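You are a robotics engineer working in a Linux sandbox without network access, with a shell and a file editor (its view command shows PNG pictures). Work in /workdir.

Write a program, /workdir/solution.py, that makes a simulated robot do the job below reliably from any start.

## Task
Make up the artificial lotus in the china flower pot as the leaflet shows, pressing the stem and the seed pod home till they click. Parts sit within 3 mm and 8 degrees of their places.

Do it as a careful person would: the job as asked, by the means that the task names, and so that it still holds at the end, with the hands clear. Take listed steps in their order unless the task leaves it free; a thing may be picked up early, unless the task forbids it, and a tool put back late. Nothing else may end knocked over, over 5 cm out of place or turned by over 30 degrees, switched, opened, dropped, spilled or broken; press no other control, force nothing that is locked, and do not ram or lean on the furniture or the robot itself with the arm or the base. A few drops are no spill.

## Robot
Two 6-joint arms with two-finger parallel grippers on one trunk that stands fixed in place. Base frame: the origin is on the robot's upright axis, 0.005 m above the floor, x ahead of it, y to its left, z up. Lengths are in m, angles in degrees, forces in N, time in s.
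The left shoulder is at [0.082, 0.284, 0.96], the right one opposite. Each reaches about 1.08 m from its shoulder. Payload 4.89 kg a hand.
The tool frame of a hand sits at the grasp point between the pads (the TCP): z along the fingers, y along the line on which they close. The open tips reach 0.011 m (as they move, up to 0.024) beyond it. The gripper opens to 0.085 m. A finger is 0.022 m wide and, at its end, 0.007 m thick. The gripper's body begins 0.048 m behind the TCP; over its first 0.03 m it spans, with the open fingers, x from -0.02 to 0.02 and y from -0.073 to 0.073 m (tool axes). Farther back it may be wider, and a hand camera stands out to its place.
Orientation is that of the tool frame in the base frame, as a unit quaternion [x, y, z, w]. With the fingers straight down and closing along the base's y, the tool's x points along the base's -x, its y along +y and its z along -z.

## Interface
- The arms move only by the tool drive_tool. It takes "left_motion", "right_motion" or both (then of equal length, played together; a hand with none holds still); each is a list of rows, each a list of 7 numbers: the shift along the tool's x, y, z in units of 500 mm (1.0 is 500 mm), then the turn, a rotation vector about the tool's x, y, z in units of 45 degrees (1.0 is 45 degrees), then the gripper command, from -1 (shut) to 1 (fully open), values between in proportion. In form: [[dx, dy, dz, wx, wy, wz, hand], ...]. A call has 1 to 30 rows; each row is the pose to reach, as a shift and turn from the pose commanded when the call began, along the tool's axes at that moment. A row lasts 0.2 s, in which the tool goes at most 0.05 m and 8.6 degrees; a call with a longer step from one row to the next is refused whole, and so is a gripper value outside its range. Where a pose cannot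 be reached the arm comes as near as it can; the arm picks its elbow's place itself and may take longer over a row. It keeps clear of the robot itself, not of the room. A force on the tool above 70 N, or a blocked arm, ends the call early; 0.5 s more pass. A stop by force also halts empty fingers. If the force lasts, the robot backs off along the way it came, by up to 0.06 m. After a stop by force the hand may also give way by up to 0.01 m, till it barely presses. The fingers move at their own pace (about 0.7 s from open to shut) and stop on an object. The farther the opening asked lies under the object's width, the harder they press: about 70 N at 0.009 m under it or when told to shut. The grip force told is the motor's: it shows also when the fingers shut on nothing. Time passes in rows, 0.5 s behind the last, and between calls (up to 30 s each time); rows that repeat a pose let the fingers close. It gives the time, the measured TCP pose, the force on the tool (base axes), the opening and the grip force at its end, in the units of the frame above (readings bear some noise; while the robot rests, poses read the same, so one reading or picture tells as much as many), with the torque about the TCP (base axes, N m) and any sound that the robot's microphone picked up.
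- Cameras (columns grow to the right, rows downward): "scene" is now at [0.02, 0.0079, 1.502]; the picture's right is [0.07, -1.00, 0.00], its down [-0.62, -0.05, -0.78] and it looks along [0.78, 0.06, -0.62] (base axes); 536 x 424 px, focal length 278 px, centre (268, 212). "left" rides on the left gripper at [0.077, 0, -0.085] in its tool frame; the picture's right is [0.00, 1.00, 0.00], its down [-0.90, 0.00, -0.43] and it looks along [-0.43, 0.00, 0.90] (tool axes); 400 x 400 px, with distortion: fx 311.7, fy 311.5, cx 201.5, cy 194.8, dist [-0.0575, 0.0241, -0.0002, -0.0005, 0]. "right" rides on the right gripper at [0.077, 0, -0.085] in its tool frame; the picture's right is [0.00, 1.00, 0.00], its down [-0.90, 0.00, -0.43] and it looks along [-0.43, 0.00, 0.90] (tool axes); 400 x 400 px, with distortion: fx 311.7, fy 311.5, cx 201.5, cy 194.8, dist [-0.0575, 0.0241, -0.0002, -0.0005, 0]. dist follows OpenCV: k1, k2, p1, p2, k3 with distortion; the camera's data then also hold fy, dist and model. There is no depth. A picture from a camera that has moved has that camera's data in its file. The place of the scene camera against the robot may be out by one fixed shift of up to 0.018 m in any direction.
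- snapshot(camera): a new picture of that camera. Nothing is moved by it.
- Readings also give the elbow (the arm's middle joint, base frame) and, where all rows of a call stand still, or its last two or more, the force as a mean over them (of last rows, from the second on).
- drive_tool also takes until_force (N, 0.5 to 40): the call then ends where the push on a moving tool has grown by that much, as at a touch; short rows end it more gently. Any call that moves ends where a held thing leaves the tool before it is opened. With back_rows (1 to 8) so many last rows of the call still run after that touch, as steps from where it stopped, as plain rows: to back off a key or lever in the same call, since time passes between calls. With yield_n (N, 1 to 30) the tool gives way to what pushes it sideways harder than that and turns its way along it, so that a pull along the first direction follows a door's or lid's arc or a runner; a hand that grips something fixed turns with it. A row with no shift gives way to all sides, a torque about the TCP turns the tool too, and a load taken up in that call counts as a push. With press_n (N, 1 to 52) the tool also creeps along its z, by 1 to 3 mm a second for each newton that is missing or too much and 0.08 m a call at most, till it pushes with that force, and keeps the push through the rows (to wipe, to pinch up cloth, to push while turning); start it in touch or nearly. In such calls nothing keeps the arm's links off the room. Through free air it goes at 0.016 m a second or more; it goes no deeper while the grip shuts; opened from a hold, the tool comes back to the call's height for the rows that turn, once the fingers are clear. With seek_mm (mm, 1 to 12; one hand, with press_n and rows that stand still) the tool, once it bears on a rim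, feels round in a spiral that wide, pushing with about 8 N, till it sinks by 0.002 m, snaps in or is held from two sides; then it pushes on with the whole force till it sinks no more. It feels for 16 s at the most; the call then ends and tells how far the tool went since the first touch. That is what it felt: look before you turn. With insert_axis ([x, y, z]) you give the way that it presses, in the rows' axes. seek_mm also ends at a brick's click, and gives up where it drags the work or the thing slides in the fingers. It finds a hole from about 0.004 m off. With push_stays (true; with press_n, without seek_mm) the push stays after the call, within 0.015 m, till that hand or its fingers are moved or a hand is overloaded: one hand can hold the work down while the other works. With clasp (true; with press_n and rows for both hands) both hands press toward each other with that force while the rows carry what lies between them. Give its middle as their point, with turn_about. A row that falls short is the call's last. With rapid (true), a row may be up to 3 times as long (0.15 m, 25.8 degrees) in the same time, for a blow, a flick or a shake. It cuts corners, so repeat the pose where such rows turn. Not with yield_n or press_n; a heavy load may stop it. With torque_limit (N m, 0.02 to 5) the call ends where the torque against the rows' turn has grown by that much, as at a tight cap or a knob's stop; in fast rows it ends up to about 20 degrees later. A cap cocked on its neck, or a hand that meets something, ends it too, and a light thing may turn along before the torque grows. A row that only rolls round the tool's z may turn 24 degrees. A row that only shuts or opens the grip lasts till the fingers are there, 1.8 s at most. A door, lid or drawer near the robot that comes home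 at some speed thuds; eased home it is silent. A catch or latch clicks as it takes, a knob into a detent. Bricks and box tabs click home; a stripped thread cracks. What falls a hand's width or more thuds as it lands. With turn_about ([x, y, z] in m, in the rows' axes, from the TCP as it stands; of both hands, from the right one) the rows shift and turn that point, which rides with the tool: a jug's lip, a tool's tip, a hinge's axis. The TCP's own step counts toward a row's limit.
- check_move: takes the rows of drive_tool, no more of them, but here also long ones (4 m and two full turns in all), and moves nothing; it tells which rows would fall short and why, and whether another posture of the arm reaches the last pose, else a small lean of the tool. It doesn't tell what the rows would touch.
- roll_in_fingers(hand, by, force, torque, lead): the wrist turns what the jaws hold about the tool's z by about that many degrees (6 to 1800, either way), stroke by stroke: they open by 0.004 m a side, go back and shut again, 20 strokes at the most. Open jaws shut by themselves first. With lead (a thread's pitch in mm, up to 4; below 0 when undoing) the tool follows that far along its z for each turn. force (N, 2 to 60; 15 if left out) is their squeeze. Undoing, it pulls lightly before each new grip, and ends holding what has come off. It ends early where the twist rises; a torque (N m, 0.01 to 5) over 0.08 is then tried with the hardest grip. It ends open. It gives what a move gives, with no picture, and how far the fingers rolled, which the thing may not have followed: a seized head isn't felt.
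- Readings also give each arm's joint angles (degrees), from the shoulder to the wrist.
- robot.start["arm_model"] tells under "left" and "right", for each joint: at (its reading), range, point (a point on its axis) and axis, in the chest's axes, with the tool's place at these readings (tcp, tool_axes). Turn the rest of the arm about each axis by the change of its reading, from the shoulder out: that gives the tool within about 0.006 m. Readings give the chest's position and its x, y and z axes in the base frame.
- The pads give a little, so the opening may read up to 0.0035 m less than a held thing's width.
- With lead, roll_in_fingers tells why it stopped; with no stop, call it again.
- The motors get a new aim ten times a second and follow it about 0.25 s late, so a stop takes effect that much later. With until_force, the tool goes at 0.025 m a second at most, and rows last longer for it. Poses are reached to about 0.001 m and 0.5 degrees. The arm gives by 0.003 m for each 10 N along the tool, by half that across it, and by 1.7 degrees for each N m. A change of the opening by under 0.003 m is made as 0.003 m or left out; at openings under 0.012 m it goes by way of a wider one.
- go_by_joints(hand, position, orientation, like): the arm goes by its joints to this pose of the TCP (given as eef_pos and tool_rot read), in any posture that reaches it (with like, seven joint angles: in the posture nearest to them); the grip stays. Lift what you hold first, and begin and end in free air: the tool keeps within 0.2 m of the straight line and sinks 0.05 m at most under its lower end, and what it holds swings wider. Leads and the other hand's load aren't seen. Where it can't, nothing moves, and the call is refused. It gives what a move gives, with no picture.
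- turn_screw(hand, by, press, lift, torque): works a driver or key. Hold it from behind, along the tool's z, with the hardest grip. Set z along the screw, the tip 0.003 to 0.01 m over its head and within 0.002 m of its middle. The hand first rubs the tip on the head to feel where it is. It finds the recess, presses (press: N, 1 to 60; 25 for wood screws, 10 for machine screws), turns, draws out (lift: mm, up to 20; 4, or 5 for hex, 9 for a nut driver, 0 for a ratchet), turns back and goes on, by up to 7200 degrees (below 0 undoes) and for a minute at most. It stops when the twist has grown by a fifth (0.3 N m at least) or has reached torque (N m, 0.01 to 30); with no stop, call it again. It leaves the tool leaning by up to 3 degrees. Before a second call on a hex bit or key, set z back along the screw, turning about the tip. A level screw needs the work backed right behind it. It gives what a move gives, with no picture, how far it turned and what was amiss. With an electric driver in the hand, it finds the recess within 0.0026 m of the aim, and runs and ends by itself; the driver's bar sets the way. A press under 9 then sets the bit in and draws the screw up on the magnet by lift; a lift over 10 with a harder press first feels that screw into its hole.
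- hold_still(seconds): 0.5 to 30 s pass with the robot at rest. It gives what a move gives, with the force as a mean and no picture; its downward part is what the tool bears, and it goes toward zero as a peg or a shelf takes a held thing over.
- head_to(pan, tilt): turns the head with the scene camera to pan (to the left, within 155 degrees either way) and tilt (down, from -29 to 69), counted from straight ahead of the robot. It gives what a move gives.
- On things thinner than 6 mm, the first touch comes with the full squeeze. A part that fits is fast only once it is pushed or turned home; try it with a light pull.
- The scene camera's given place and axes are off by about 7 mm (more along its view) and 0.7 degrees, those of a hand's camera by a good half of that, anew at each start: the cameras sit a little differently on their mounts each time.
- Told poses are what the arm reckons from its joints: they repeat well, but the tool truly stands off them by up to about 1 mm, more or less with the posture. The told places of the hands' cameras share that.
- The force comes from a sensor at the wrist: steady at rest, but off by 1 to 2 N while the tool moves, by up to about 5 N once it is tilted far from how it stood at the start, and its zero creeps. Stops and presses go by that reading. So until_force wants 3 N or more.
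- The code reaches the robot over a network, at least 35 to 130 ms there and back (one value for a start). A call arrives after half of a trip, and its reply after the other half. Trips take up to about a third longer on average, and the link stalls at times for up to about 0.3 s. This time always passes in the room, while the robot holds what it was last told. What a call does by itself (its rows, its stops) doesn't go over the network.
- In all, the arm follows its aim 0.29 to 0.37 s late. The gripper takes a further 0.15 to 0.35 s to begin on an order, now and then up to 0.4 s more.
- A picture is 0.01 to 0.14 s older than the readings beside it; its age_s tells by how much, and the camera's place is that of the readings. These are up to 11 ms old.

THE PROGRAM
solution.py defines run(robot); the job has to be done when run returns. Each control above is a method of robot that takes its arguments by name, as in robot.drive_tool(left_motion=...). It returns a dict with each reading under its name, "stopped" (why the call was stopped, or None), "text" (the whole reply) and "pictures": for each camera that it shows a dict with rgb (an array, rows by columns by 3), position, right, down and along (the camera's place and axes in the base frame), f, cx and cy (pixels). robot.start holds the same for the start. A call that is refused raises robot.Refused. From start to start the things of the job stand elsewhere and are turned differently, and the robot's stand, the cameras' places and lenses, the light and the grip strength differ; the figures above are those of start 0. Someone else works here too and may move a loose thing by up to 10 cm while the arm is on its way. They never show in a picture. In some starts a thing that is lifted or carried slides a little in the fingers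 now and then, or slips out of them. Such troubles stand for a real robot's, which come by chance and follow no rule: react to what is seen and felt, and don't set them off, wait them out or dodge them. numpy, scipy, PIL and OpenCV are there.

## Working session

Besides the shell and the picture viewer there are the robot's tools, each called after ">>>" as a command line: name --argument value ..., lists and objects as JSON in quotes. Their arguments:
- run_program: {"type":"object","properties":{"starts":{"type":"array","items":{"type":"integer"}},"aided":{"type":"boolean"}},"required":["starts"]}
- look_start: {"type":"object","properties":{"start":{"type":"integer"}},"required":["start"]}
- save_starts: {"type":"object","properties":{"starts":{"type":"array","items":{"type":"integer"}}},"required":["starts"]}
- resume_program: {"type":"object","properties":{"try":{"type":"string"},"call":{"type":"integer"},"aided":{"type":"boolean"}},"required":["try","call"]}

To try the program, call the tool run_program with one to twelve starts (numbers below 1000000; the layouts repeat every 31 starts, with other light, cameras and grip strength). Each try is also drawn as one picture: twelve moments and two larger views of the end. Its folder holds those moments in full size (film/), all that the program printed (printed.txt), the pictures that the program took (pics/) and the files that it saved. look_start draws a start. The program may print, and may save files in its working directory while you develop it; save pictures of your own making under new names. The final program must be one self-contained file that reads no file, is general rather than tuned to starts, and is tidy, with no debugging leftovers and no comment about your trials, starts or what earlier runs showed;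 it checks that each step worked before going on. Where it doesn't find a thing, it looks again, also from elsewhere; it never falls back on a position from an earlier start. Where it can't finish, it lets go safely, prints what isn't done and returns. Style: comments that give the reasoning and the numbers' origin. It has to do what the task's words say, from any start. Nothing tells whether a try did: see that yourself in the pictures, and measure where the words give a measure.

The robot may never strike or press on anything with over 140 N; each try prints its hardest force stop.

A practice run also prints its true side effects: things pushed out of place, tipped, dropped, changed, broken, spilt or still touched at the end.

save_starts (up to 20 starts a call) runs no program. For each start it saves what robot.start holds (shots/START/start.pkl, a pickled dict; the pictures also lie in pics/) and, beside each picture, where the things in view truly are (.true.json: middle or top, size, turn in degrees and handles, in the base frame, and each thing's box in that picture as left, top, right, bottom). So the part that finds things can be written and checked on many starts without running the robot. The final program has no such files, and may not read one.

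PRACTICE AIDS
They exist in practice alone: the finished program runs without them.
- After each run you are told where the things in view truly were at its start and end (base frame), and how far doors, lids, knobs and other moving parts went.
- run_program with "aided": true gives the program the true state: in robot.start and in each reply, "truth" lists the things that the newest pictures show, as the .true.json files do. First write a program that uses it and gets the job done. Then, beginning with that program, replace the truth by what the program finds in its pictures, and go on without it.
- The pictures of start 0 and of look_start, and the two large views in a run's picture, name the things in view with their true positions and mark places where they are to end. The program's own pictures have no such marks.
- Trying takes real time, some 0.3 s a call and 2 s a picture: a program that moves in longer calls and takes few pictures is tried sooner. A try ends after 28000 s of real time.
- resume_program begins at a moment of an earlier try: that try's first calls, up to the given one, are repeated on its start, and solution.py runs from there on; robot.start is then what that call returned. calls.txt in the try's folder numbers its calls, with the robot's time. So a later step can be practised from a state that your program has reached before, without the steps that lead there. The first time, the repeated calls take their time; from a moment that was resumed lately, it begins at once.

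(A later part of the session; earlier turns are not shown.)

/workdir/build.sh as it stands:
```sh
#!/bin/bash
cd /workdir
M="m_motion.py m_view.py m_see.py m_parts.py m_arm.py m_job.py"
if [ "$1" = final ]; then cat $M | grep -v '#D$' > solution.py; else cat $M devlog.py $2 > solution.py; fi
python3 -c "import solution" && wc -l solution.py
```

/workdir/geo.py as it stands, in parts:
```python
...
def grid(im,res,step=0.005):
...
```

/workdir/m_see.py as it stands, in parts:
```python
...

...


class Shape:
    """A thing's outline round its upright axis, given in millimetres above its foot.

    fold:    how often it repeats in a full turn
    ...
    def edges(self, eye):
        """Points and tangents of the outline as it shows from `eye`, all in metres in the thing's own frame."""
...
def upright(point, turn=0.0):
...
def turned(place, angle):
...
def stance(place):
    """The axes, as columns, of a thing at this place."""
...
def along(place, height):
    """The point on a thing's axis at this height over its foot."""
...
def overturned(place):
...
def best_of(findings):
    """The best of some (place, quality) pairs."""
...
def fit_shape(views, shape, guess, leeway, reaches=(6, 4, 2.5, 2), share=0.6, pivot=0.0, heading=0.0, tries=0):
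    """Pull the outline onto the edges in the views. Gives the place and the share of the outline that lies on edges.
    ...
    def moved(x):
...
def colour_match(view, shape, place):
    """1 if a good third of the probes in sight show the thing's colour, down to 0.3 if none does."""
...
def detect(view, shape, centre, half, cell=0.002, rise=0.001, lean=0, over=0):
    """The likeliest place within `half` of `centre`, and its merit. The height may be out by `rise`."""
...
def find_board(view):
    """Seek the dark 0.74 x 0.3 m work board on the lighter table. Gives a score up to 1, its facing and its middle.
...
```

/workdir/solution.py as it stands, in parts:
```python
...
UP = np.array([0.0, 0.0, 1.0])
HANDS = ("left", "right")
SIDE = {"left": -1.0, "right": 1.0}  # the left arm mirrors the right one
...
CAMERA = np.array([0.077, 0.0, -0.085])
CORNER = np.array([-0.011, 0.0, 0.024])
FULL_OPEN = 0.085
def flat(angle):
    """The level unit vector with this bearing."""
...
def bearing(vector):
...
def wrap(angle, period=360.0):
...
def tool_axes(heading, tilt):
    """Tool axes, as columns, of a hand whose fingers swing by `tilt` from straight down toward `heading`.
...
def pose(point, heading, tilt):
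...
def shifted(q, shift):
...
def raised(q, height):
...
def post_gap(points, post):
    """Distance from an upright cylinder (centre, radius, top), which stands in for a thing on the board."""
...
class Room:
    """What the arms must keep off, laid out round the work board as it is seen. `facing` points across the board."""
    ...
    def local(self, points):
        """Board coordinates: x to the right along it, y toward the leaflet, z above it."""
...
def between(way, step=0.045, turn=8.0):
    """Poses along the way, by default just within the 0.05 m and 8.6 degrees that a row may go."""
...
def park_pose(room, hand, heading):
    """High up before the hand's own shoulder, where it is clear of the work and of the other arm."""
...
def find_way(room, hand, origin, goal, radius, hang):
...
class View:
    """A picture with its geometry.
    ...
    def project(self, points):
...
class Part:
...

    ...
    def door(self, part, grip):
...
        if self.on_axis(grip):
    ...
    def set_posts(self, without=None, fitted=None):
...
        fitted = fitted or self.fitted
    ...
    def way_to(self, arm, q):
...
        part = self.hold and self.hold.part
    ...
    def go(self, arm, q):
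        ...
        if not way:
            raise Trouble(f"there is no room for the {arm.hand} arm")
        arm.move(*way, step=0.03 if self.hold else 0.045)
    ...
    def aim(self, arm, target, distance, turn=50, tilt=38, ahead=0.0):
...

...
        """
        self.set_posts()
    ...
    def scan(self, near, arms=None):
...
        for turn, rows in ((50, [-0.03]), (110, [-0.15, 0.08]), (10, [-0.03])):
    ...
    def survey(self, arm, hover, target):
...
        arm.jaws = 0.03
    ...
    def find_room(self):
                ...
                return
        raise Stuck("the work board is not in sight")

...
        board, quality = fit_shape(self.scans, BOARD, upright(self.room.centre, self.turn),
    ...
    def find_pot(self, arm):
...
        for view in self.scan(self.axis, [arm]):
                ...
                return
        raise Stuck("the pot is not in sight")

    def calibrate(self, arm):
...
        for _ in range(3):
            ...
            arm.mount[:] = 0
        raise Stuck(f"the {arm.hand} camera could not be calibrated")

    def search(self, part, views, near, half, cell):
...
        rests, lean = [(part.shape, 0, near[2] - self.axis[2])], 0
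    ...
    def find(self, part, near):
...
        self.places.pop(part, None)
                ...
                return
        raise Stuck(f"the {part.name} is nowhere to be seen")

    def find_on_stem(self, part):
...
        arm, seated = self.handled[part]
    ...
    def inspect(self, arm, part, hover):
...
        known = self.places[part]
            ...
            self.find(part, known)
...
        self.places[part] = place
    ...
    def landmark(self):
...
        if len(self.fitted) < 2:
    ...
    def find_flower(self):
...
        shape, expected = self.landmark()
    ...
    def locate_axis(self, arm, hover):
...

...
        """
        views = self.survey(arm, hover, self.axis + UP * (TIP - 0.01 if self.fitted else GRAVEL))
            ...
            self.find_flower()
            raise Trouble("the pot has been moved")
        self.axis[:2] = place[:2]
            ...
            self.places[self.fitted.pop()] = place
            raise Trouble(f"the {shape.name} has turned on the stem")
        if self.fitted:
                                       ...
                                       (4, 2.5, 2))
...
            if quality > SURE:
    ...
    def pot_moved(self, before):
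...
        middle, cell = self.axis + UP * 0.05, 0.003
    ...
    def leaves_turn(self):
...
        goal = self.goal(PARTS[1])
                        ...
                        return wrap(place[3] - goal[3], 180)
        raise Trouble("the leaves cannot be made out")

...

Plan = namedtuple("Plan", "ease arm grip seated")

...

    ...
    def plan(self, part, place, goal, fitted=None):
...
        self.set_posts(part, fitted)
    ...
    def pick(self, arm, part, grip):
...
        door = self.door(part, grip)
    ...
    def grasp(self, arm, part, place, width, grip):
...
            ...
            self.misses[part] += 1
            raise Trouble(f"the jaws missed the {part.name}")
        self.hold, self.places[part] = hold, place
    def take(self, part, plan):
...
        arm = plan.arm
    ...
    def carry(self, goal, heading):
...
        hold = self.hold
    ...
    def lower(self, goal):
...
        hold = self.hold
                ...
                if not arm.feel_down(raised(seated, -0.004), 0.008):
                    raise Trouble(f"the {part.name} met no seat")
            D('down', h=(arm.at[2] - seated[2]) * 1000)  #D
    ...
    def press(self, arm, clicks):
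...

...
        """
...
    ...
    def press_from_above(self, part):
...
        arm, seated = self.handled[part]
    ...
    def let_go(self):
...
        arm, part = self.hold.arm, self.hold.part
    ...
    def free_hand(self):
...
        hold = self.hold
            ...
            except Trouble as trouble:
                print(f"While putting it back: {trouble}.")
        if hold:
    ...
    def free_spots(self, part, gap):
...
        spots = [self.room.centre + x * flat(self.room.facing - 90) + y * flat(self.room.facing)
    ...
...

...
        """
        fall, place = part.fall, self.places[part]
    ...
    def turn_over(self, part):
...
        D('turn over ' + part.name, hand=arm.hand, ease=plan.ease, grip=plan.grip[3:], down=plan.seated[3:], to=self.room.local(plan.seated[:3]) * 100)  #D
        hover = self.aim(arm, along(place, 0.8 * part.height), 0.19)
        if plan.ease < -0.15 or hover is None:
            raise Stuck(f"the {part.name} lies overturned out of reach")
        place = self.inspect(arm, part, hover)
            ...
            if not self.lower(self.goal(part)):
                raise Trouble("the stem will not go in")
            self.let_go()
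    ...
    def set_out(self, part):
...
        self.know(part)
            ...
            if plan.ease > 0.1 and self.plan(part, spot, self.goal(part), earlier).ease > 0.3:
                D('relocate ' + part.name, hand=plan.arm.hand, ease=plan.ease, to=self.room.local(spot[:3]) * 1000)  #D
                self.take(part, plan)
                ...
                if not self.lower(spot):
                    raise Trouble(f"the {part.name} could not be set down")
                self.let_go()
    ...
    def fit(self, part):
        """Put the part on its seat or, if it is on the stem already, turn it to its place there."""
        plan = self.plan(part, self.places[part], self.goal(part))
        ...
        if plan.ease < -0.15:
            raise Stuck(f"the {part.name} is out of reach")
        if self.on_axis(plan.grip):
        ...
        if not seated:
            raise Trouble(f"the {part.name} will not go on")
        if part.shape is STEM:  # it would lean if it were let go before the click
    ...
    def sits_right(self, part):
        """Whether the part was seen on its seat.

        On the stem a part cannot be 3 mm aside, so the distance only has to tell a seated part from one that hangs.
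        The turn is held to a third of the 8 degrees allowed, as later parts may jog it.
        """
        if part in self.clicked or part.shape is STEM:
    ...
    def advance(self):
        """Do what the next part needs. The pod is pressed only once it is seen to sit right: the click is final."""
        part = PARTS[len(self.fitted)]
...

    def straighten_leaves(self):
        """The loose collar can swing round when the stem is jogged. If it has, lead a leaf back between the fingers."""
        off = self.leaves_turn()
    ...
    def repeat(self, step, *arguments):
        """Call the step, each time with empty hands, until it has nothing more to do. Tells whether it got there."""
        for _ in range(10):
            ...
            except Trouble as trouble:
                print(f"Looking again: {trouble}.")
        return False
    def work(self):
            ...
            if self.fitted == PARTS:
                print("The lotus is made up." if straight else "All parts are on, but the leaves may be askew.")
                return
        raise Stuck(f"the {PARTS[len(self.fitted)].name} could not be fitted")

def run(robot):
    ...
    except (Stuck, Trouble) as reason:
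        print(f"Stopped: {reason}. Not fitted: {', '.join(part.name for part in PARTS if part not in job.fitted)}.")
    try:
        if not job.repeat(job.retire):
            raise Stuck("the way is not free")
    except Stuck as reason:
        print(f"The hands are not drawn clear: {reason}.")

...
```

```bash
LEAVES = Shape("leaf collar", 2, [(13.9, 12.6, 7.5), (23.9, 19.4, 11.2), (36.3, 24.6, 14.7), (49, 25.9, 17.4),
                                  (61.3, 22.4, 18.9), (71.3, 14.3, 19.5), (77.6, 0.5, 18.6)],
               [(0, 5.7, 16, 12)], colours=[(45, 17, 2, 0, GREEN)])
CALYX = Shape("calyx", 5, [(11, 4.8, 3.5), (18.6, 9.1, 5.1), (25.4, 10.6, 6.1), (32.6, 8.3, 6.4), (39.1, 1.5, 5.6)],
              BORE, colours=[(25, 6, 5, 0, GREEN)])
LARGE = Shape("large petal ring", 8, [(46, 19.4, 16), (54.2, 16.4, 18.4), (63.4, 9.4, 20.7), (70.1, 0.2, 21.8)],
              BORE, colours=[(50, 17, 8, 0, RED)])
MIDDLE = Shape("middle petal ring", 7, [(35, 17.1, 20.4), (41.8, 14.6, 24.5), (48.8, 8.3, 29.1), (53.6, 0.6, 32)],
               BORE, colours=[(38, 21, 7, 0, PINK)])
SMALL = Shape("small petal ring", 6, [(22.5, 13.1, 17.1), (27.8, 14, 22.1), (33.8, 8.6, 29.6), (37.6, 0.4, 34.9)],
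              BORE, colours=[(26, 19, 6, 0, WHITE)])
POD = Shape("seed pod", 6, circles=[(0, 1.7, 28, 6), (7.8, 1.7, 28, 6)], rims=[(13, 27, TOP)],
            colours=[(10.5, 28, 6, 30, YELLOW)])

# What shows of the stem between the fingers, and of a pod that has toppled.
STEM_ENDS = Shape("stem", rims=STEM.rims, walls=[(3.5, 150, 165, 0), (7.5, 25, 40, 0)])
POD_SIDE = Shape("seed pod", rims=[(13, 27, TOP), (7.5, 0, FOOT)], colours=[(0, 14, 1, 0, YELLOW)],
                 walls=[(7.5, 0, 8, 0), (8.6, 10, 14, 0.7), (11.4, 14, 19, 0.27), (12.8, 19, 27, 0.03)])


def stem_tip(bare):
    """What shows of the planted stem when it is bare from this height (mm over its foot) upward."""
    return Shape("stem", rims=[(3.5, 165, TOP)], walls=[(3.5, bare, 165, 0)])


# Heights over the board: the pot's gravel and rim, and the planted stem's tip and upper shoulder.
GRAVEL, RIM, TIP, LEDGE = 0.0743, 0.0777, 0.217, 0.16
POT_RADIUS = 0.054

# How a thing lies once it has fallen over: the shape that then shows, {lean at which it rests: height of its foot},
# and the grip for righting it, in the terms of Part.
Fall = namedtuple("Fall", "shape rests width contact pad")
FALLS = {STEM: Fall(STEM, {92: 0.0095}, 0.007, 0.133, (0.008, 0, 0.02)),
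         POD: Fall(POD_SIDE, {73: 0.008, 130: 0.0276, 180: 0.028}, 0.026, 0.021, (0, 0, 0.019))}


class Part:
    """A part of the lotus: where it belongs and how it is gripped.

    size:    radius and height
    seat:    the height of its foot over the board in the finished flower
    turn:    the bearing of a petal from the board's long side, as the leaflet's view from above shows it
    width:   its width between the jaws, which meet it at the height `contact` with the pads' point `pad` (tool x, z)
    tilts:   the hand's tilts at which that grip is free, the best first
    square:  the heading against a petal that the grip needs, if it is not round there
    stand:   the height of its foot over the board while it waits in its holder
    """

    def __init__(self, shape, size, seat, turn, width, contact, pad, tilts, square=None, clicks=False, stand=0.0):
        self.shape, self.name, (self.radius, self.height) = shape, shape.name, size
        self.seat, self.turn, self.clicks, self.stand = seat, turn, clicks, stand
        self.width, self.contact, self.pad = width, contact, np.array([pad[0], 0, pad[1]])
        self.tilts, self.square = tilts, square
        hub = 0.016 if shape is SMALL else width  # a ring that lies face down is taken by the stub of its hub
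        self.fall = FALLS.get(shape, Fall(shape, {180: self.height}, hub, 0.004, (0.0105, 0, 0.024)))
        self.hang = self.grip_pose(np.zeros(6), 0.0, tilts[0])[2]  # how far its foot hangs below the fingers

    def grip_pose(self, place, heading, tilt):
        if self.square is not None:
            heading -= wrap(heading - place[3] - self.square, self.shape.period)
        return pad_pose(along(place, self.contact), self.pad, heading, tilt)


def pad_pose(point, pad, heading, tilt):
    """The pose that brings `pad`, a point in tool axes, to `point`."""
    return pose(point + tool_axes(heading, tilt) @ (CORNER - pad), heading, tilt)


# In the leaflet's order. The stem steps from 15 to 11 to 7 mm; the collar rests on the first step, the calyx on the
# second, and each hub adds 12 mm. Hubs are pinched with the pads' lowest corner, which reaches down between the petals.
# The small ring's cup is too narrow for that, so it is taken across two opposite petal tips.
PAD_CORNER, TILTS = (-0.0105, 0.024), (38, 30, 45, 22)
PARTS = [
    Part(STEM, (0.008, 0.167), 0.05, 0, 0.007, 0.133, (0, 0.008), (10, 18, 26, 34, 42), clicks=True, stand=0.005),
    Part(LEAVES, (0.078, 0.02), 0.11, 0, 0.0212, 0.008, PAD_CORNER, (38, 44)),
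    Part(CALYX, (0.04, 0.012), 0.16, 0, 0.0165, 0.005, PAD_CORNER, TILTS),
    Part(LARGE, (0.07, 0.022), 0.172, 25, 0.016, 0.0055, PAD_CORNER, TILTS),
    Part(MIDDLE, (0.054, 0.032), 0.184, 50, 0.016, 0.007, PAD_CORNER, TILTS),
    Part(SMALL, (0.038, 0.035), 0.196, 75, 0.075, 0.035, (-0.002, 0.004), TILTS + (52, 12), square=30),
    Part(POD, (0.013, 0.028), 0.208, 0, 0.026, 0.024, (-0.002, 0.014), (12, 20, 28, 36, 44), clicks=True),
]
LOW_HUBS = (CALYX, LARGE, MIDDLE)  # only 5 to 7 mm of these hubs stand above the petals
E
cat > m_arm.py <<'E'


# ----------------------------------------------------------------------------------------------------------------------
# Driving an arm
# ----------------------------------------------------------------------------------------------------------------------

class Trouble(Exception):
    """A step went amiss; it is worth looking again and repeating it."""


class Stuck(Exception):
    """The job cannot go on."""


class Arm:
    """One arm with its camera. `at` is its measured pose, `jaws` the opening that goes with every move."""

    def __init__(self, robot, hand):
        self.robot, self.hand = robot, hand
        self.mount, self.cast = np.zeros(6), np.zeros(2)
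        self.clicks = 0
        self.read(robot.start)
        self.jaws = FULL_OPEN

    def read(self, reply):
        h = self.hand
        self.tcp = np.array(reply[h + "_eef_pos"])
        self.axes = Rotation.from_quat(reply[h + "_tool_rot"]).as_matrix()
        self.force = np.array(reply[h + "_contact_force"])
        self.opening, self.squeeze = reply[h + "_opening"], reply[h + "_gripper_force"]
        sounds = [line for line in reply["text"].split("\n") if line.startswith("heard")]
        self.clicks += any("snap" in sound or "click" in sound for sound in sounds)
        # The first and the last joint tell which way round the wrist is wound.
        joints = reply[h + "_joint angles"]
        rough = SIDE[h] * (180 + joints[0] - joints[6])
        heading = rough + wrap(bearing(self.axes[:, 1]) + 90 - rough)
        tilt = np.degrees(np.arctan2(self.axes[2, 0], -self.axes[2, 2]))
        self.at = pose(self.tcp + self.axes @ CORNER, heading, tilt)
        return reply["stopped"]

    def drive(self, rows, **options):
        grip = np.full(len(rows), np.clip(2 * self.jaws / FULL_OPEN - 1, -1, 1))
        try:
            return self.read(self.robot.drive_tool(**{self.hand + "_motion": np.c_[rows, grip].tolist()}, **options))
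        except self.robot.Refused as refusal:
            raise Trouble(f"a move was refused ({refusal})") from refusal

    def play(self, poses, **options):
        """Drive through the poses, one to a row. Gives the reason if the robot stops on the way."""
        while len(poses):
            # A call takes 30 rows, and its rotation vectors have to stay short of half a turn.
            count = min(30, max(1, int(np.sum(np.cumsum(abs(poses[:, 3] - self.at[3]) > 160) == 0))))
            tcp, axes = tcp_of(poses[:count])
            shift = (tcp - self.tcp) @ self.axes / 0.5
            turn = Rotation.from_matrix(self.axes.T @ axes).as_rotvec(degrees=True) / 45
            stopped = self.drive(np.c_[shift, turn], **options)
            if stopped:
                return stopped
            poses = poses[count:]
        return None

    def move(self, *way, step=0.045):
        """Go straight from pose to pose, `step` a row, and make sure of arriving."""
        # Poses take the jaws to be level. If a knock has left them askew, the first row would be too long a turn.
        askew = Rotation.from_matrix(self.axes.T @ tcp_of(self.at)[1]).as_rotvec(degrees=True)
        if np.linalg.norm(askew) > 2.5:
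            self.drive(np.linspace(0, [0, 0, 0, *askew / 45], 24))
        stopped = self.play(np.vstack([between([self.at, *way], step), way[-1]]))
        if stopped:
            raise Trouble(stopped)
        if np.linalg.norm(self.at[:3] - way[-1][:3]) > 0.02:
            raise Stuck(f"the {self.hand} arm does not get where it is sent")

    def settle(self, q):
        """A move ends about 1 mm out, twice a bore's play. Readings are steady to 0.1 mm, so drive the rest away."""
        for _ in range(3):
            if np.linalg.norm(self.at[:2] - q[:2]) < 0.0002 and abs(self.at[2] - q[2]) < 0.0005:
                break
            self.move(q, step=0.01)

    def feel_down(self, q, near=0.002):
        """Creep to 5 mm below q and tell whether something was touched on the way.

        4 N is twice the sensor's error in motion. A stop more than `near` above q counts only if it comes again.
        """
        for _ in range(8):
            before = self.at[2]
            if not self.play(between([self.at, raised(q, -0.005)], 0.0015), until_force=4):
                return False
            if self.at[2] < q[2] + near or before - self.at[2] < 0.0005:
                break
        return True

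    def set_jaws(self, opening):
        self.jaws = opening
        self.drive(np.zeros((3, 6)))

    def look(self):
        picture = self.robot.snapshot(camera=self.hand)["pictures"][self.hand]
        return View(picture, self.mount, self.cast, (self.tcp, self.axes, self.opening))


class Hold:
    """A part between the jaws, and how it lies there (`point` and `axes`, in tool axes)."""

    def __init__(self, arm, part, place, width):
        self.arm, self.part, self.width = arm, part, width
        self.clicks, self.taken = arm.clicks, arm.at
        self.note(place)
        self.point[1] = 0  # closing has pushed it to the middle

    def note(self, place):
        self.point, self.axes = (place[:3] - self.arm.tcp) @ self.arm.axes, self.arm.axes.T @ stance(place)

    @property
    def place(self):
        return place_of(self.arm.tcp + self.arm.axes @ self.point, self.arm.axes @ self.axes)

    def pose_for(self, goal, heading):
        """The pose near this heading that stands the part upright at the goal."""
        point, turn = goal[:3], goal[3]
        tilt = np.degrees(np.arctan2(self.axes[0, 2], -self.axes[2, 2]))
        if self.part.shape.fold > 1:
            heading += wrap(turn - place_of(point, tool_axes(heading, tilt) @ self.axes)[3], self.part.shape.period)
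        return pad_pose(point, self.point, heading, tilt)

    def firm(self):
        """Whether the jaws still press on something of the right width; the pads give by up to 3.5 mm."""
        return self.arm.squeeze > 4 and -0.004 < self.arm.opening - self.width < 0.002

    def measure(self):
        """Look whether the part has slid. It can slide along the pads and turn between them, but not move across."""
        arm, part = self.arm, self.part
        if not self.firm():
            raise Trouble(f"the {part.name} has slipped out")
        view, shape = arm.look(), STEM_ENDS if part.shape is STEM else part.shape
        turns = part.shape.fold > 1
        tips = 0.1 if part.shape is POD else 1.0  # the pod's small face tells too little about its lean
        # No slide, a small one and a large one are tried in turn. A larger one has to fit clearly better.
        known, bar = self.place, SURE
        for leeway, search in (([0.0004, 0.0004, 0.0002, turns, 0.15, 0.15], dict(reaches=(3, 2))),
                               ([0.002, 0.0004, 0.003, 5 * turns, 0.3, 2.5 * tips], dict(tries=300)),
                               ([0.003, 0.0004, 0.004, 15 * turns, 1.0 * tips, 4.5 * tips], dict(tries=600))):
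            place, quality = fit_shape([view], shape, known, leeway, share=0.25, pivot=part.contact,
                                       heading=arm.at[3], **search)
            if quality > bar:
                self.note(place)
                bar = quality + 0.08
        D('held', part, self.place, bar - 0.08, was=known)  #D
E
```

```text
(no output)
```

```bash
cd /workdir && python3 - <<'E'
s=open('m_see.py').read()
s=s.replace('''------

class Shape:''','''------

# Shares of an outline that lie on edges. The thing itself scores 0.7 to 1, clutter up to about 0.4.
LIKELY, SURE, CERTAIN = 0.4, 0.5, 0.65
WIDE_SEARCH = (10, 6, 4, 2.5, 2)  # pixels to both sides of an outline whose place is only roughly known


class Shape:''')
open('m_see.py','w').write(s)
E
cat > m_job.py <<'E'


# ----------------------------------------------------------------------------------------------------------------------
# Knowing where things are
# ----------------------------------------------------------------------------------------------------------------------

# Calibration views of the gravel, as an offset along the board and the arguments of Bench.aim. Steep and flat, near and
# far, and to both sides, so that each of the mount's six errors shows in some of them.
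CALIBRATION_LOOKS = [(0, 0.2, 40, 38, 0.03), (0, 0.18, 20, 60, 0.03), (0, 0.18, 30, 10, 0.03), (0, 0.18, 100, 15, 0.03),
                     (0, 0.18, 90, 55, 0.03), (0, 0.3, 50, 45, 0.1), (-0.09, 0.26, 0, 45, 0.07),
                     (0.09, 0.26, 0, 45, 0.07)]


class Bench:
    """What is known of the work, and the moves and looks that keep it up to date. One arm works at a time."""

    def __init__(self, robot):
        self.robot = robot
        self.arms = [Arm(robot, hand) for hand in HANDS]
        self.room = None
        self.axis = self.turn = None  # the middle of the pot's foot, and the bearing from which the turns count
        self.working = self.hold = None  # the arm that is not parked, and what it holds
        self.places = {}  # where the parts that are still to fit were last seen
        self.fitted, self.clicked = [], set()
        self.handled = {}  # for each part that has been picked up, the arm and its pose at the seat
        self.astray = set()  # parts that may lie any way up
        self.stands = []  # the holder and the pins that the parts have left
        self.scans = []  # all wide views of the board

    def goal(self, part):
        return upright(self.axis + UP * part.seat, self.turn + part.turn)

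    def on_axis(self, place):
        return np.linalg.norm(place[:2] - self.axis[:2]) < 0.03

    def door(self, part, grip):
        """The free pose from which a grip is entered: above the stem's tip, or out from under the flower."""
        if self.on_axis(grip):
            return pose([*grip[:2], self.axis[2] + max(TIP, part.seat + part.height) + 0.03], *grip[3:])
        out = (grip[:3] - self.axis) * [1, 1, 0]
        spread = max([POT_RADIUS] + [other.radius for other in self.fitted])
        need = spread + max(part.radius, 0.045) + 0.012 - np.linalg.norm(out)
        return shifted(grip, out / np.linalg.norm(out) * max(need, 0) + UP * (part.height - part.hang + 0.035))

    def set_posts(self, without=None, fitted=None):
        """Tell the room what stands in the way, now or once the parts `fitted` are on the stem."""
        fitted = fitted or self.fitted
        posts = [(place[:3], part.radius, place[2] + part.height)
                 for part, place in self.places.items() if part not in (without, *fitted)]
        posts += [(self.axis, part.radius, self.axis[2] + part.seat + part.height) for part in fitted]
        self.room.posts = posts + [(self.axis, POT_RADIUS, self.axis[2] + RIM)] + self.stands

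    def way_to(self, arm, q):
        """A free way to q, or None. An arm that stands in a tight spot may still leave it."""
        part = self.hold and self.hold.part
        self.set_posts(part)
        # A finger with its links is up to 15 mm thick.
        load = (max(part.radius, part.width / 2 + 0.015) + 0.01, part.hang) if part else (arm.jaws / 2 + 0.015, 0.0)
        way = find_way(self.room, arm.hand, arm.at, q, *load)
        ease = self.room.ease(arm.hand, [arm.at, *between([arm.at, *way])])
        return way if ease[-1] > -0.5 and ease.min() > min(ease[0], 0) - 0.5 else None

    def go(self, arm, q):
        if self.working not in (None, arm):
            self.park(self.working)
        self.working = arm
        way = self.way_to(arm, q)
        if not way:
            raise Trouble(f"there is no room for the {arm.hand} arm")
        arm.move(*way, step=0.03 if self.hold else 0.045)

    def park(self, arm):
        self.go(arm, park_pose(self.room, arm.hand, self.room.facing + 70 * SIDE[arm.hand]))
        self.working = None

    def aim(self, arm, target, distance, turn=50, tilt=38, ahead=0.0):
        """A free pose whose camera sees the target from `distance`, or None.

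        The target shows `ahead` beyond the finger tips. The hand keeps as near as it can to `tilt` and to a heading
        that is turned by `turn` toward the other arm.
        """
        self.set_posts()
        arm.jaws = FULL_OPEN
        turns, tilts = (grid.ravel() for grid in np.meshgrid(np.arange(-20, 200, 5.0), np.arange(0, 66, 5.0)))
        headings = self.room.facing + SIDE[arm.hand] * turns
        sight = CORNER - CAMERA
        points = target + tool_axes(headings, tilts) @ (sight * (1 - distance / np.linalg.norm(sight)) - [ahead, 0, 0])
        poses = np.c_[points, headings, tilts]
        ease = self.room.ease(arm.hand, poses)
        best = np.argmax(1000 * np.minimum(ease, 0.3) - 0.3 * abs(turns - turn) - abs(tilts - tilt))
        return poses[best] if ease[best] > 0 and self.way_to(arm, poses[best]) else None

    def view_from(self, arm, q):
        arm.jaws = FULL_OPEN
        self.go(arm, q)
        return arm.look()

    def scene(self):
        return View(self.robot.snapshot(camera="scene")["pictures"]["scene"])

    def scan(self, near, arms=None):
        """Wide views along the board, the nearest first, and then from two other sides for what may be hidden."""
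        for turn, rows in ((50, [-0.03]), (110, [-0.15, 0.08]), (10, [-0.03])):
            targets = [self.room.centre + x * flat(self.room.facing - 90) + y * flat(self.room.facing)
                       for x in (-0.36, -0.2, 0.0, 0.2, 0.36) for y in rows]
            for target in sorted(targets, key=lambda t: np.linalg.norm(t - near[:3])):
                for arm in sorted(arms or self.arms, key=lambda a: SIDE[a.hand] * target[1]):
                    q = self.aim(arm, target, 0.42, turn, ahead=0.06)
                    if q is not None:
                        self.scans.append(self.view_from(arm, q))
                        yield self.scans[-1]
                        break

    def survey(self, arm, hover, target):
        """Three close views, which give depth too: past either side of the nearly shut fingers, then from `hover`."""
        arm.jaws = 0.03
        views, axes = [], tool_axes(*hover[3:])
        for side in (-1, 1):
            sight, eye = axes @ np.array([-0.25, 0.4 * side, 0.98]), hover[:3] + axes @ (CAMERA - CORNER)
            shift = target - sight * (target[2] - eye[2]) / sight[2] - eye
            for q in (shifted(hover, k * shift) for k in (1, 0.7, 0.4)):
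                if self.room.ease(arm.hand, q)[0] > 0 and self.way_to(arm, q):
                    self.go(arm, q)
                    views.append(arm.look())
                    break
        return views + [self.view_from(arm, hover)]

    def find_room(self):
        view = View(self.robot.start["pictures"]["scene"])
        for pan in (None, 0, -30, 30):
            if pan is not None:
                self.robot.head_to(pan=pan, tilt=42)
                view = self.scene()
            score, facing, centre = find_board(view)
            if score > 0.42:  # about half of its outline
                self.room, self.axis, self.turn = Room(centre, facing), centre.copy(), facing - 90
                return
        raise Stuck("the work board is not in sight")

    def refine_room(self):
        """The turns count from the board's long side, which the calibrated hand cameras see better than the head."""
        board, quality = fit_shape(self.scans, BOARD, upright(self.room.centre, self.turn),
                                   [0.02, 0.02, 0.001, 1, 0, 0], (16, 10, 5, 2.5), share=0.1, tries=300)
        D('board', q0=quality, turn=board[3] - self.turn)  #D
        if quality > CERTAIN:
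            self.room, self.turn = Room([*board[:2], self.axis[2]], board[3] + 90), board[3]

    def find_pot(self, arm):
        """Find the empty pot roughly, and take the camera's colour cast from its white rim."""
        for view in self.scan(self.axis, [arm]):
            place, merit = best_of(detect(view, POT, self.axis + UP * z, 0.3, rise=0.01)
                                   for z in np.arange(-0.045, 0.05, 0.015))  # the head gives heights to a few cm
            D('pot', None, place, merit)  #D
            if merit > 0.6:
                self.axis, self.room.centre[2] = place[:3], place[2]
                rim = view.project(self.axis + UP * RIM + 0.05 * flat(np.arange(0, 360, 5.0)))
                arm.cast = arm.cast + np.median(view.sample(rim[None], view.tone)[0], 0)[:2]
                return
        raise Stuck("the pot is not in sight")

    def calibrate(self, arm):
        """Calibrate this hand's camera, which also gives the pot's exact place and with it the board's height."""
        for _ in range(3):
            self.find_pot(arm)
            if PARTS[0] not in self.places:
                self.find(PARTS[0], self.axis)  # the tall stem has to be known before the hand comes low
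            gravel, side = self.axis + UP * GRAVEL, SIDE[arm.hand] * flat(self.room.facing - 90)
            poses = (self.aim(arm, gravel + aside * side, *look) for aside, *look in CALIBRATION_LOOKS)
            views = [self.view_from(arm, q) for q in poses if q is not None]
            if len(views) < 4:
                continue
            gravel, misfit, counts = calibrate(views, gravel)
            place, quality = fit_shape(views, POT, upright(gravel - UP * GRAVEL), [0.005, 0.005, 0, 0, 0, 0],
                                       WIDE_SEARCH)
            D('cal', None, place, quality, misfit=misfit, counts=counts, mount=arm.mount * [1000, 1000, 1000, 57.3, 57.3, 57.3])  #D
            # If someone has moved the pot between the views, they do not agree.
            if misfit < 1.5 and quality > SURE and sum(count > 8 for count in counts) >= max(len(views) - 1, 4):
                self.axis, self.room.centre[2] = place[:3], place[2]
                for part, seen in self.places.items():
                    seen[2] = self.axis[2] + part.stand
                return
            arm.mount[:] = 0
        raise Stuck(f"the {arm.hand} camera could not be calibrated")

    def search(self, part, views, near, half, cell):
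        """The part's likeliest place round `near`, and its merit. One that is astray may lean or lie overturned."""
        rests, lean = [(part.shape, 0, near[2] - self.axis[2])], 0
        if part in self.astray:
            rests += [(part.shape, 0, 0.015)]  # on a pin or on another part
            rests += [(part.fall.shape, *rest) for rest in part.fall.rests.items()]
            lean = 6
        found = []
        for shape, over, level in rests:
            centre = np.append(near[:2], self.axis[2] + level)
            place, merit = best_of(detect(view, shape, centre, half, cell, lean=lean, over=over) for view in views)
            if len(views) > 1:
                leeway = [0.003, 0.003, 0.0005 * (1 + lean), 4, lean, lean]
                place, quality = fit_shape(views, shape, place, leeway, WIDE_SEARCH)
                merit = quality * max(colour_match(view, shape, place) for view in views)
            found.append((place, merit))
        if lean: D('rests', q0=np.array([f[1] * 10 for f in found]))  #D
        return best_of(found)

    def find(self, part, near):
        """Scan the board until the part shows, noting any other missing part on the way."""
        self.places.pop(part, None)
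        for count, view in enumerate(self.scan(near)):
            if count == 5:  # the whole board has been seen once, so it does not stand upright
                self.astray.add(part)
            for other in PARTS[len(self.fitted):]:
                if other not in self.places:
                    middle = view.on_level([view.middle], self.axis[2] + other.stand)[0]
                    place, merit = self.search(other, [view], middle, 0.34, 0.002)
                    if merit > SURE:
                        D('found', other, place, merit)  #D
                        self.places[other] = place
            if part in self.places:
                return
        raise Stuck(f"the {part.name} is nowhere to be seen")

    def find_on_stem(self, part):
        """Look whether, and how, a part that the hand has let go sits on the flower."""
        arm, seated = self.handled[part]
        views = self.survey(arm, self.door(part, seated), self.axis + UP * (TIP - 0.01))
        levels = [0, LEDGE - part.seat] if part.shape is LEAVES else [0]  # the collar can hang on the upper shoulder
        shape = stem_tip(135) if part.shape is STEM else part.shape
        place, quality = best_of(fit_shape(views, shape, self.goal(part) + [0, 0, z, 0, 0, 0],
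                                           [0.001, 0.001, 0.001, 15, 0, 0], tries=30) for z in levels)
        D('CHECK', part, place, quality, off=(place - self.goal(part))[:3] * 1000, turn=wrap(place[3] - self.goal(part)[3], part.shape.period))  #D
        if quality > LIKELY or part in self.clicked:
            self.places[part] = place
        return part in self.places

    def know(self, part):
        if part not in self.places:
            near = self.working.at
            if not (part in self.handled and self.find_on_stem(part)):
                self.find(part, near)

    def inspect(self, arm, part, hover):
        """Measure the part from `hover`. If it is not as the grip was planned for, that is trouble."""
        known = self.places[part]
        if part.shape is STEM or part in self.astray:
            views = self.survey(arm, hover, along(known, 0.8 * part.height))
        else:
            views = [self.view_from(arm, hover)]
        place, merit = self.search(part, views, known, 0.12, 0.0015)  # things may be moved by up to 0.1
        D('hover', part, place, merit)  #D
        if merit < (SURE if part in self.astray else CERTAIN):
            self.astray.add(part)
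            self.find(part, known)
            raise Trouble(f"the {part.name} is not where it was seen")
        self.places[part] = place
        turn = 0 if part.shape.fold == 1 or overturned(place) else wrap(place[3] - known[3], part.shape.period)
        if abs(turn) > 8 or np.linalg.norm(along(place, 0.04) - along(known, 0.04)) > 0.02:
            raise Trouble(f"the {part.name} is not where it was seen")
        return place

    def landmark(self):
        """What shows best of the flower from above, and where it should be."""
        if len(self.fitted) < 2:
            return POT, upright(self.axis)
        return self.fitted[-1].shape, self.goal(self.fitted[-1])

    def find_flower(self):
        """Find the pot again, with all that is in it, after it has been moved."""
        shape, expected = self.landmark()
        for view in self.scan(self.axis):
            place, merit = detect(view, shape, expected[:3], 0.2)
            if merit > SURE:
                if shape.fold > 2 and np.linalg.norm((place - expected)[:2]) > 0.01:
                    self.turn += wrap(place[3] - expected[3], shape.period)
                self.axis[:2] = place[:2]
                return
        raise Stuck("the pot is not in sight")

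    def locate_axis(self, arm, hover):
        """Measure the stem's tip, or the empty socket, and see that the last ring still sits right.

        This is done with the hand and in the posture that will thread the next part, so the arm's own error cancels.
        """
        views = self.survey(arm, hover, self.axis + UP * (TIP - 0.01 if self.fitted else GRAVEL))
        shape, expected = self.landmark()
        place, quality = best_of(fit_shape(views, shape, turned(expected, off), [0.003, 0.003, 0.001, 5, 0, 0])
                                 for off in (np.arange(0, shape.period, 8) if shape.fold > 1 else [0]))
        D('axis by ' + shape.name, None, upright([*place[:2], self.axis[2] + place[2] - expected[2]]), quality)  #D
        if quality < LIKELY:
            self.find_flower()
            raise Trouble("the pot has been moved")
        self.axis[:2] = place[:2]
        if shape.fold > 2 and abs(wrap(place[3] - expected[3], shape.period)) > 4.5:
            self.places[self.fitted.pop()] = place
            raise Trouble(f"the {shape.name} has turned on the stem")
        if self.fitted:
            bare = max(135, 1000 * (self.fitted[-1].seat - PARTS[0].seat) + 13)  # just above the last 12 mm hub
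            place, quality = fit_shape(views, stem_tip(bare), self.goal(PARTS[0]), [0.001, 0.001, 0.001, 0, 0, 0],
                                       (4, 2.5, 2))
            D('axis by tip', PARTS[0], place, quality)  #D
            if quality > SURE:
                self.axis[:2] = place[:2]

    def pot_moved(self, before):
        """Whether the head now sees the pot elsewhere than in the view `before`; a held part blinds the hand camera."""
        middle, cell = self.axis + UP * 0.05, 0.003
        scores = cv2.matchTemplate(self.scene().plan(middle, 0.18, cell), before.plan(middle, 0.06, cell),
                                   cv2.TM_CCOEFF_NORMED)
        D('scene', best=scores.max(), here=scores[len(scores) // 2, len(scores) // 2])  #D
        return scores.max() > scores[len(scores) // 2, len(scores) // 2] + 0.1

    def leaves_turn(self):
        """How far the leaves are turned from their place, by a flat look in under the blossom."""
        goal = self.goal(PARTS[1])
        for arm in sorted(self.arms, key=lambda a: a is not self.working):
            for turn in (30, 70):
                q = self.aim(arm, goal[:3] + UP * 0.015, 0.2, turn, 65, 0.13)
                if q is not None:
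                    views, leeway = [self.view_from(arm, q)], [0.001, 0.001, 0.001, 5, 0, 0]
                    place, quality = best_of(fit_shape(views, LEAVES, turned(goal, off), leeway, share=0.4)
                                             for off in np.arange(-88, 90, 8.0))
                    D('leaves', PARTS[1], place, quality, off=wrap(place[3] - goal[3], 180), tilt=q[4])  #D
                    if quality > LIKELY:
                        return wrap(place[3] - goal[3], 180)
        raise Trouble("the leaves cannot be made out")


# ----------------------------------------------------------------------------------------------------------------------
# Making up the lotus
# ----------------------------------------------------------------------------------------------------------------------

Plan = namedtuple("Plan", "ease arm grip seated")

# Where to try next when a bore catches on the stem. A bore is 1 mm wider than the stem, hence the spacing.
SPIRAL = [np.zeros(3), *(0.001 * flat(np.arange(0, 360, 72.0))), *(0.002 * flat(np.arange(30, 360, 60.0)))]


class Job(Bench):
    """The handling. The steps given to `repeat` do one piece of work and tell whether there may be more to do."""

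    def __init__(self, robot):
        super().__init__(robot)
        self.misses = Counter()

    def plan(self, part, place, goal, fitted=None):
        """Choose the arm and the grip that take the part from `place` to `goal` most freely."""
        self.set_posts(part, fitted)
        period = part.shape.period
        least = wrap(goal[3] - place[3], period)
        swings = [0, -20, 20, -40, 40] if part.shape.fold == 1 else [least, least - period, least + period]
        liked = (55, 100, 15, 140)[self.misses[part] % 4]  # after a miss, come from another side
        neighbours = [(p[:3], other.radius, p[2] + other.height)
                      for other, p in self.places.items() if other is not part]
        options = []
        for arm in self.arms:
            side = SIDE[arm.hand]
            headings = {round(part.grip_pose(place, self.room.facing + side * turn, 0.0)[3], 3)
                        for turn in np.arange(-60, 200, 5.0)}
            # A lean toward the heading is taken out by tilting the hand; a lean across it spoils the grip.
            pairs = [(part.grip_pose(place, heading, tilt - lean / 2),
                      part.grip_pose(goal, heading + swing, tilt + lean / 2))
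                     for heading in headings for lean in [place[4:] @ flat(heading + 90)[:2]]
                     for tilt in part.tilts for swing in (swings[:1] if self.on_axis(place) else swings)]
            poses = [q for pair in pairs for grip in pair for q in (grip, self.door(part, grip))]
            ease = self.room.ease(arm.hand, poses).reshape(-1, 4).min(1)
            grips, seats = np.swapaxes(pairs, 0, 1)
            fingers = grips[:, :3] + np.array([tool_axes(*grips.T[3:]) @ [0.011, k * (part.width / 2 + 0.007), -back]
                                               for k in (-1, 1) for back in (0.01, 0.03)])
            crowding = sum(np.maximum(0.016 - post_gap(fingers, post), 0).max(0) for post in neighbours)
            # Weighed against one degree off the best tilt. Room for arm and fingers counts far more than the rest.
            cost = (-300 * np.minimum(ease, 0.5) + 5000 * crowding + 3 * abs(flat(grips[:, 3])[:, :2] @ place[4:])
                    + abs(seats[:, 4] - part.tilts[0]) + 0.4 * abs(seats - grips)[:, 3]
                    + 0.2 * abs(side * (grips[:, 3] - self.room.facing) - liked) + 30 * side * place[1])
            best = cost.argmin()
            options.append((cost[best], Plan(ease[best], arm, grips[best], seats[best])))
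        return min(options, key=lambda option: option[0])[1]

    def pick(self, arm, part, grip):
        """Measure the part, bring the fingers down beside it and grip it."""
        door = self.door(part, grip)
        place = self.inspect(arm, part, door)
        arm.jaws = min(part.width + (0.006 if part.shape in (LEAVES, *LOW_HUBS) else 0.014), FULL_OPEN)
        grip = part.grip_pose(place, *grip[3:])
        if part.shape is not STEM:
            arm.move(raised(grip, 0.035), raised(grip, 0.022), step=0.006)
            place, quality = fit_shape([arm.look()], part.shape, place, [0.002, 0.002, 0.0005, 3, 0, 0], share=0.25)
            D('close', part, place, quality)  #D
            if quality < LIKELY:
                arm.move(door)
                raise Trouble(f"the {part.name} is not where it was seen")
            grip = part.grip_pose(place, *grip[3:])
        above = raised(grip, 0.01 if part.shape in LOW_HUBS else 0.02)
        arm.move(above, step=0.012)
        arm.settle(above)
        if part.shape in LOW_HUBS:
            # The petals slope down to the hub, so narrower jaws get deeper: touch, narrow, and touch again. The last
            # 3 mm only spring the arm, by some 5 N, which keeps the tips down while they close.
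            arm.feel_down(raised(grip, 0.001))
            arm.set_jaws(part.width + 0.002)
            if arm.feel_down(raised(grip, -0.001)):
                arm.move(raised(arm.at, -0.003), step=0.0015)
        else:
            arm.feel_down(raised(grip, 0.005))
        self.grasp(arm, part, place, part.width, grip)

    def grasp(self, arm, part, place, width, grip):
        """Close the jaws, and back off again unless they hold the part as deep as meant."""
        # The stem is pressed home by friction and needs the full grip. For the others half of it is plenty.
        arm.set_jaws(0 if part.shape is STEM else width - 0.0055)
        hold = Hold(arm, part, place, width)
        D('grip', part, place, 0, o=arm.opening * 1000, sq=arm.squeeze, off=(arm.at - grip)[:3] * 1000)  #D
        if not hold.firm() or arm.at[2] > grip[2] + 0.0045:
            arm.set_jaws(min(width + 0.008, FULL_OPEN))
            arm.move(raised(arm.at, 0.04), step=0.012)
            self.astray.add(part)
            self.misses[part] += 1
            raise Trouble(f"the jaws missed the {part.name}")
        self.hold, self.places[part] = hold, place

    def take(self, part, plan):
        """Pick the part up and lift it off its pin or holder. One that is on the stem is only eased off its seat."""
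        arm = plan.arm
        self.pick(arm, part, plan.grip)
        if part not in self.handled:
            radius, height = (0.025, 0.03) if part.shape is STEM else (0.003, 0.012)
            self.stands.append((self.places[part][:3], radius, self.axis[2] + height))
        self.handled[part] = arm, plan.seated
        self.astray.add(part)
        if self.on_axis(plan.grip):
            arm.move(raised(arm.at, 0.002))
        else:
            arm.move(raised(arm.at, 0.03 if part.shape is STEM else 0.015), self.door(part, arm.at), step=0.008)

    def carry(self, goal, heading):
        """Bring the held part over its goal."""
        hold = self.hold
        arm, part = hold.arm, hold.part
        if part.shape is STEM and self.on_axis(goal) and not overturned(self.places[part]):
            # The stem's foot is lost against the gravel, so it is measured beside the pot, over the plain board.
            door = self.door(part, hold.pose_for(goal, heading))
            back = (self.places[part] - goal)[:3] * [1, 1, 0]
            gates = [shifted(door, 0.13 * way) for way in (back / np.linalg.norm(back), -flat(self.room.facing))]
            self.go(arm, gates[int(self.room.ease(arm.hand, gates[0])[0] < 0)])
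            hold.measure()
        self.go(arm, self.door(part, hold.pose_for(goal, heading)))

    def lower(self, goal):
        """Lower the held part by feel, trying round about where it catches. Tells whether it has reached its seat."""
        hold = self.hold
        arm, part = hold.arm, hold.part
        # The heights over the seat at which it can catch: a holder or pin, or the socket, the tip and the shoulder.
        if not self.on_axis(goal):
            ledges = [0.027 if part.shape is STEM else 0.012]
        else:
            ledges = np.array({STEM: [GRAVEL], LEAVES: [TIP, LEDGE]}.get(part.shape, [TIP])) - part.seat
        for shift in SPIRAL:
            if not (part.shape is STEM and self.on_axis(goal)):
                hold.measure()
            seated = shifted(hold.pose_for(goal, arm.at[3]), shift)
            height = arm.at[2] - seated[2]
            # Line up exactly 4 mm above each ledge; from the first one on, go by feel.
            for stop in [z + 0.004 for z in ledges if z + 0.004 < height] or [height]:
                if stop < ledges[0] - 0.03 < arm.at[2] - seated[2] and arm.feel_down(raised(seated, stop + 0.005), 0):
                    break
                arm.move(raised(seated, stop), step=0.008)
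                arm.settle(raised(seated, stop))
            else:
                if not arm.feel_down(raised(seated, -0.004), 0.008):
                    raise Trouble(f"the {part.name} met no seat")
            D('down', h=(arm.at[2] - seated[2]) * 1000)  #D
            if not hold.firm():
                raise Trouble(f"the {part.name} has slipped out")
            # Caught on the tip, the pod stands 9 mm too high and any other part 21 mm or more.
            if arm.at[2] - seated[2] < (0.0055 if part.shape is POD else 0.009):
                return True
            arm.move(raised(arm.at, 0.003))
        arm.move(self.door(part, seated), step=0.006)
        return False

    def press(self, arm, clicks):
        """Press down until the arm has heard more than `clicks` clicks, then take the load off again.

        Arm and pads give about 1 mm for 2 N, so a step adds 6 N. Push fits take up to 49 N; the robot stops at 70.
        The hand follows a sideways load, so that it does not tip the pot.
        """
        zero, first = arm.force, arm.at
        for _ in range(30):
            load = arm.force - zero
            if arm.clicks > clicks or load[2] > 54 or arm.at[2] < first[2] - 0.012:
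                break
            arm.move(pose([*(first[:2] + 0.0002 * load[:2]), arm.at[2] - 0.0035], *arm.at[3:]), step=0.001)
        D('pressed', clicks=arm.clicks - clicks, h=(arm.at - first)[:3] * 1000, f=arm.force - zero)  #D
        for _ in range(5):
            if (arm.force - zero)[2] > 4:
                arm.move(shifted(arm.at, (arm.force - zero) * [0.0002, 0.0002, 0.00045]), step=0.004)

    def press_from_above(self, part):
        """Press on the part's top with the shut finger tips, which does not depend on the pads' friction."""
        arm, seated = self.handled[part]
        top = pose(self.places.pop(part)[:3] + UP * part.height, *seated[3:])
        clicks, arm.jaws = arm.clicks, 0.0
        self.go(arm, raised(top, 0.02))
        arm.move(raised(top, 0.006), step=0.005)
        arm.settle(raised(top, 0.006))
        if arm.feel_down(top):
            self.press(arm, clicks)
        arm.move(raised(arm.at, 0.025), step=0.008)
        if arm.clicks > clicks:
            self.clicked.add(part)

    def rise(self, arm, part):
        top = self.door(part, arm.at)[2] if self.on_axis(arm.at) else self.axis[2] + part.height + 0.04
        arm.move(raised(arm.at, max(top - arm.at[2], 0)), step=0.008)

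    def let_go(self):
        """Open, no wider than the petals allow, and rise. The part's place is forgotten, so it will be looked at."""
        arm, part = self.hold.arm, self.hold.part
        if part.clicks and arm.clicks > self.hold.clicks and self.on_axis(arm.at):
            self.clicked.add(part)
        self.hold = None
        del self.places[part]
        arm.set_jaws(min(part.width + (0.005 if part.shape in (LEAVES, *LOW_HUBS) else 0.01), FULL_OPEN))
        self.rise(arm, part)

    def free_hand(self):
        """After trouble: put what the hand still holds back where it came from."""
        hold = self.hold
        if hold and hold.firm() and not self.on_axis(self.places[hold.part]):
            home = self.places[hold.part]
            try:
                self.rise(hold.arm, hold.part)
                if overturned(home):
                    self.go(hold.arm, raised(hold.taken, 0.04))
                    hold.arm.feel_down(hold.taken)
                else:
                    self.carry(home, hold.taken[3])
                    self.lower(home)
            except Trouble as trouble:
                print(f"While putting it back: {trouble}.")
        if hold:
            self.let_go()

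    def free_spots(self, part, gap):
        """Spots on the board where the part has this much room all round, the nearest first."""
        spots = [self.room.centre + x * flat(self.room.facing - 90) + y * flat(self.room.facing)
                 for x in np.arange(-0.32, 0.33, 0.04) for y in np.arange(-0.12, 0.13, 0.04)]
        self.set_posts(part)
        spots = [spot for spot in spots if min(post_gap(spot, post) for post in self.room.posts) > part.radius + gap]
        return sorted(spots, key=lambda spot: np.linalg.norm((spot - self.places[part][:3])[:2]))

    def plan_turn_over(self, part):
        """Plan to grip an overturned part with the hand tilted back, and to right it by tilting the hand forward.

        The stem is swung fully upright, over the pot. Low over the board the wrist allows a tilt of 64 degrees only,
        so a ring or the pod is swung just far enough to fall onto its foot, or onto its side for a second go.
        """
        fall, place = part.fall, self.places[part]
        spots = [spot for spot in self.free_spots(part, 0.04) if abs(self.room.local(spot)[1]) < 0.1] or [place[:3]]
        ends = [self.axis + UP * (part.seat + fall.contact)] if part.shape is STEM else np.array(spots) + UP * 0.02
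        lean, lie = np.hypot(*place[4:]), bearing(stance(place)[:, 2])
        swing, flattest = (lean, 110) if part.shape is STEM else (lean - 77 * (lean > 105), 64)

        def ease(arm, poses):
            return np.min([self.room.ease(arm.hand, raised(np.array(poses), z)) for z in (0, 0.07)], 0).clip(max=0.5)

        options = []
        for arm in self.arms:
            headings = self.room.facing + SIDE[arm.hand] * np.arange(-30, 330, 10.0)
            for tilt in np.arange(-40, 30 if part.shape is POD else 0, 12.0):
                # On its side it has to be gripped along its axis; upside down, any heading will do.
                grips = [pad_pose(along(place, fall.contact), fall.pad, heading, tilt)
                         for heading in headings if lean > 155 or abs(wrap(heading - lie)) <= 5]
                downs = [pad_pose(end, fall.pad, heading, np.minimum(tilt + swing, flattest))
                         for end in ends for heading in headings]
                first, last = ease(arm, grips), ease(arm, downs)
                travel = abs(np.array(grips)[:, None] - downs) @ [0.2, 0.2, 0, 0.001, 0]
                merit = np.minimum(first[:, None], last) - travel - 0.4 * (tilt + swing > flattest)
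                i, j = np.unravel_index(merit.argmax(), merit.shape)
                options.append((Plan(min(first[i], last[j]), arm, grips[i], downs[j]), merit[i, j]))
        return best_of(options)[0]

    def turn_over(self, part):
        """Right a part that has fallen over. The stem cannot stand by itself and goes straight into the pot."""
        plan, fall, place = self.plan_turn_over(part), part.fall, self.places[part]
        arm, (heading, tilt), on_side = plan.arm, plan.grip[3:], np.hypot(*place[4:]) <= 155
        D('turn over ' + part.name, hand=arm.hand, ease=plan.ease, grip=plan.grip[3:], down=plan.seated[3:], to=self.room.local(plan.seated[:3]) * 100)  #D
        hover = self.aim(arm, along(place, 0.8 * part.height), 0.19)
        if plan.ease < -0.15 or hover is None:
            raise Stuck(f"the {part.name} lies overturned out of reach")
        place = self.inspect(arm, part, hover)
        if on_side:
            heading += wrap(bearing(stance(place)[:, 2]) - heading)
        grip = pad_pose(along(place, fall.contact), fall.pad, heading, tilt)
        grip[2] = max(grip[2], self.axis[2])
        arm.jaws = fall.width + (0.012 if part.shape in FALLS else 0.004)
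        self.go(arm, raised(grip, 0.05))
        arm.settle(raised(grip, 0.012))
        arm.feel_down(raised(grip, 0.004))
        self.grasp(arm, part, place, fall.width, grip)
        arm.move(raised(arm.at, part.radius + 0.04), step=0.008)
        if part.shape is STEM:
            self.carry(self.goal(part), plan.seated[3])
            if not self.lower(self.goal(part)):
                raise Trouble("the stem will not go in")
            self.let_go()
            return
        self.go(arm, raised(plan.seated, part.radius + 0.04))
        arm.move(raised(plan.seated, part.radius - 0.005), step=0.008)
        arm.feel_down(plan.seated, part.radius)
        self.hold = None
        del self.places[part]
        arm.set_jaws(fall.width + 0.008)
        # The fingers are now under it, so they leave backward rather than upward.
        away = (0.01 + part.radius) * UP / 4 - (0.03 + part.radius) * flat(arm.at[3])
        arm.move(shifted(arm.at, away), step=0.006)

    def set_out(self, part):
        """If the part cannot be fitted from where it lies, right it or move it. Tells whether it had to."""
        self.know(part)
        place, earlier = self.places[part], PARTS[:PARTS.index(part)]
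        if overturned(place):
            self.turn_over(part)
            return True
        ease = self.plan(part, place, self.goal(part), earlier).ease
        if (ease > 0.1 and np.hypot(*place[4:]) < 4) or part.shape is STEM or self.on_axis(place):
            return False
        for spot in (upright(spot, place[3]) for spot in self.free_spots(part, 0.03)):
            plan = self.plan(part, place, spot)
            if plan.ease > 0.1 and self.plan(part, spot, self.goal(part), earlier).ease > 0.3:
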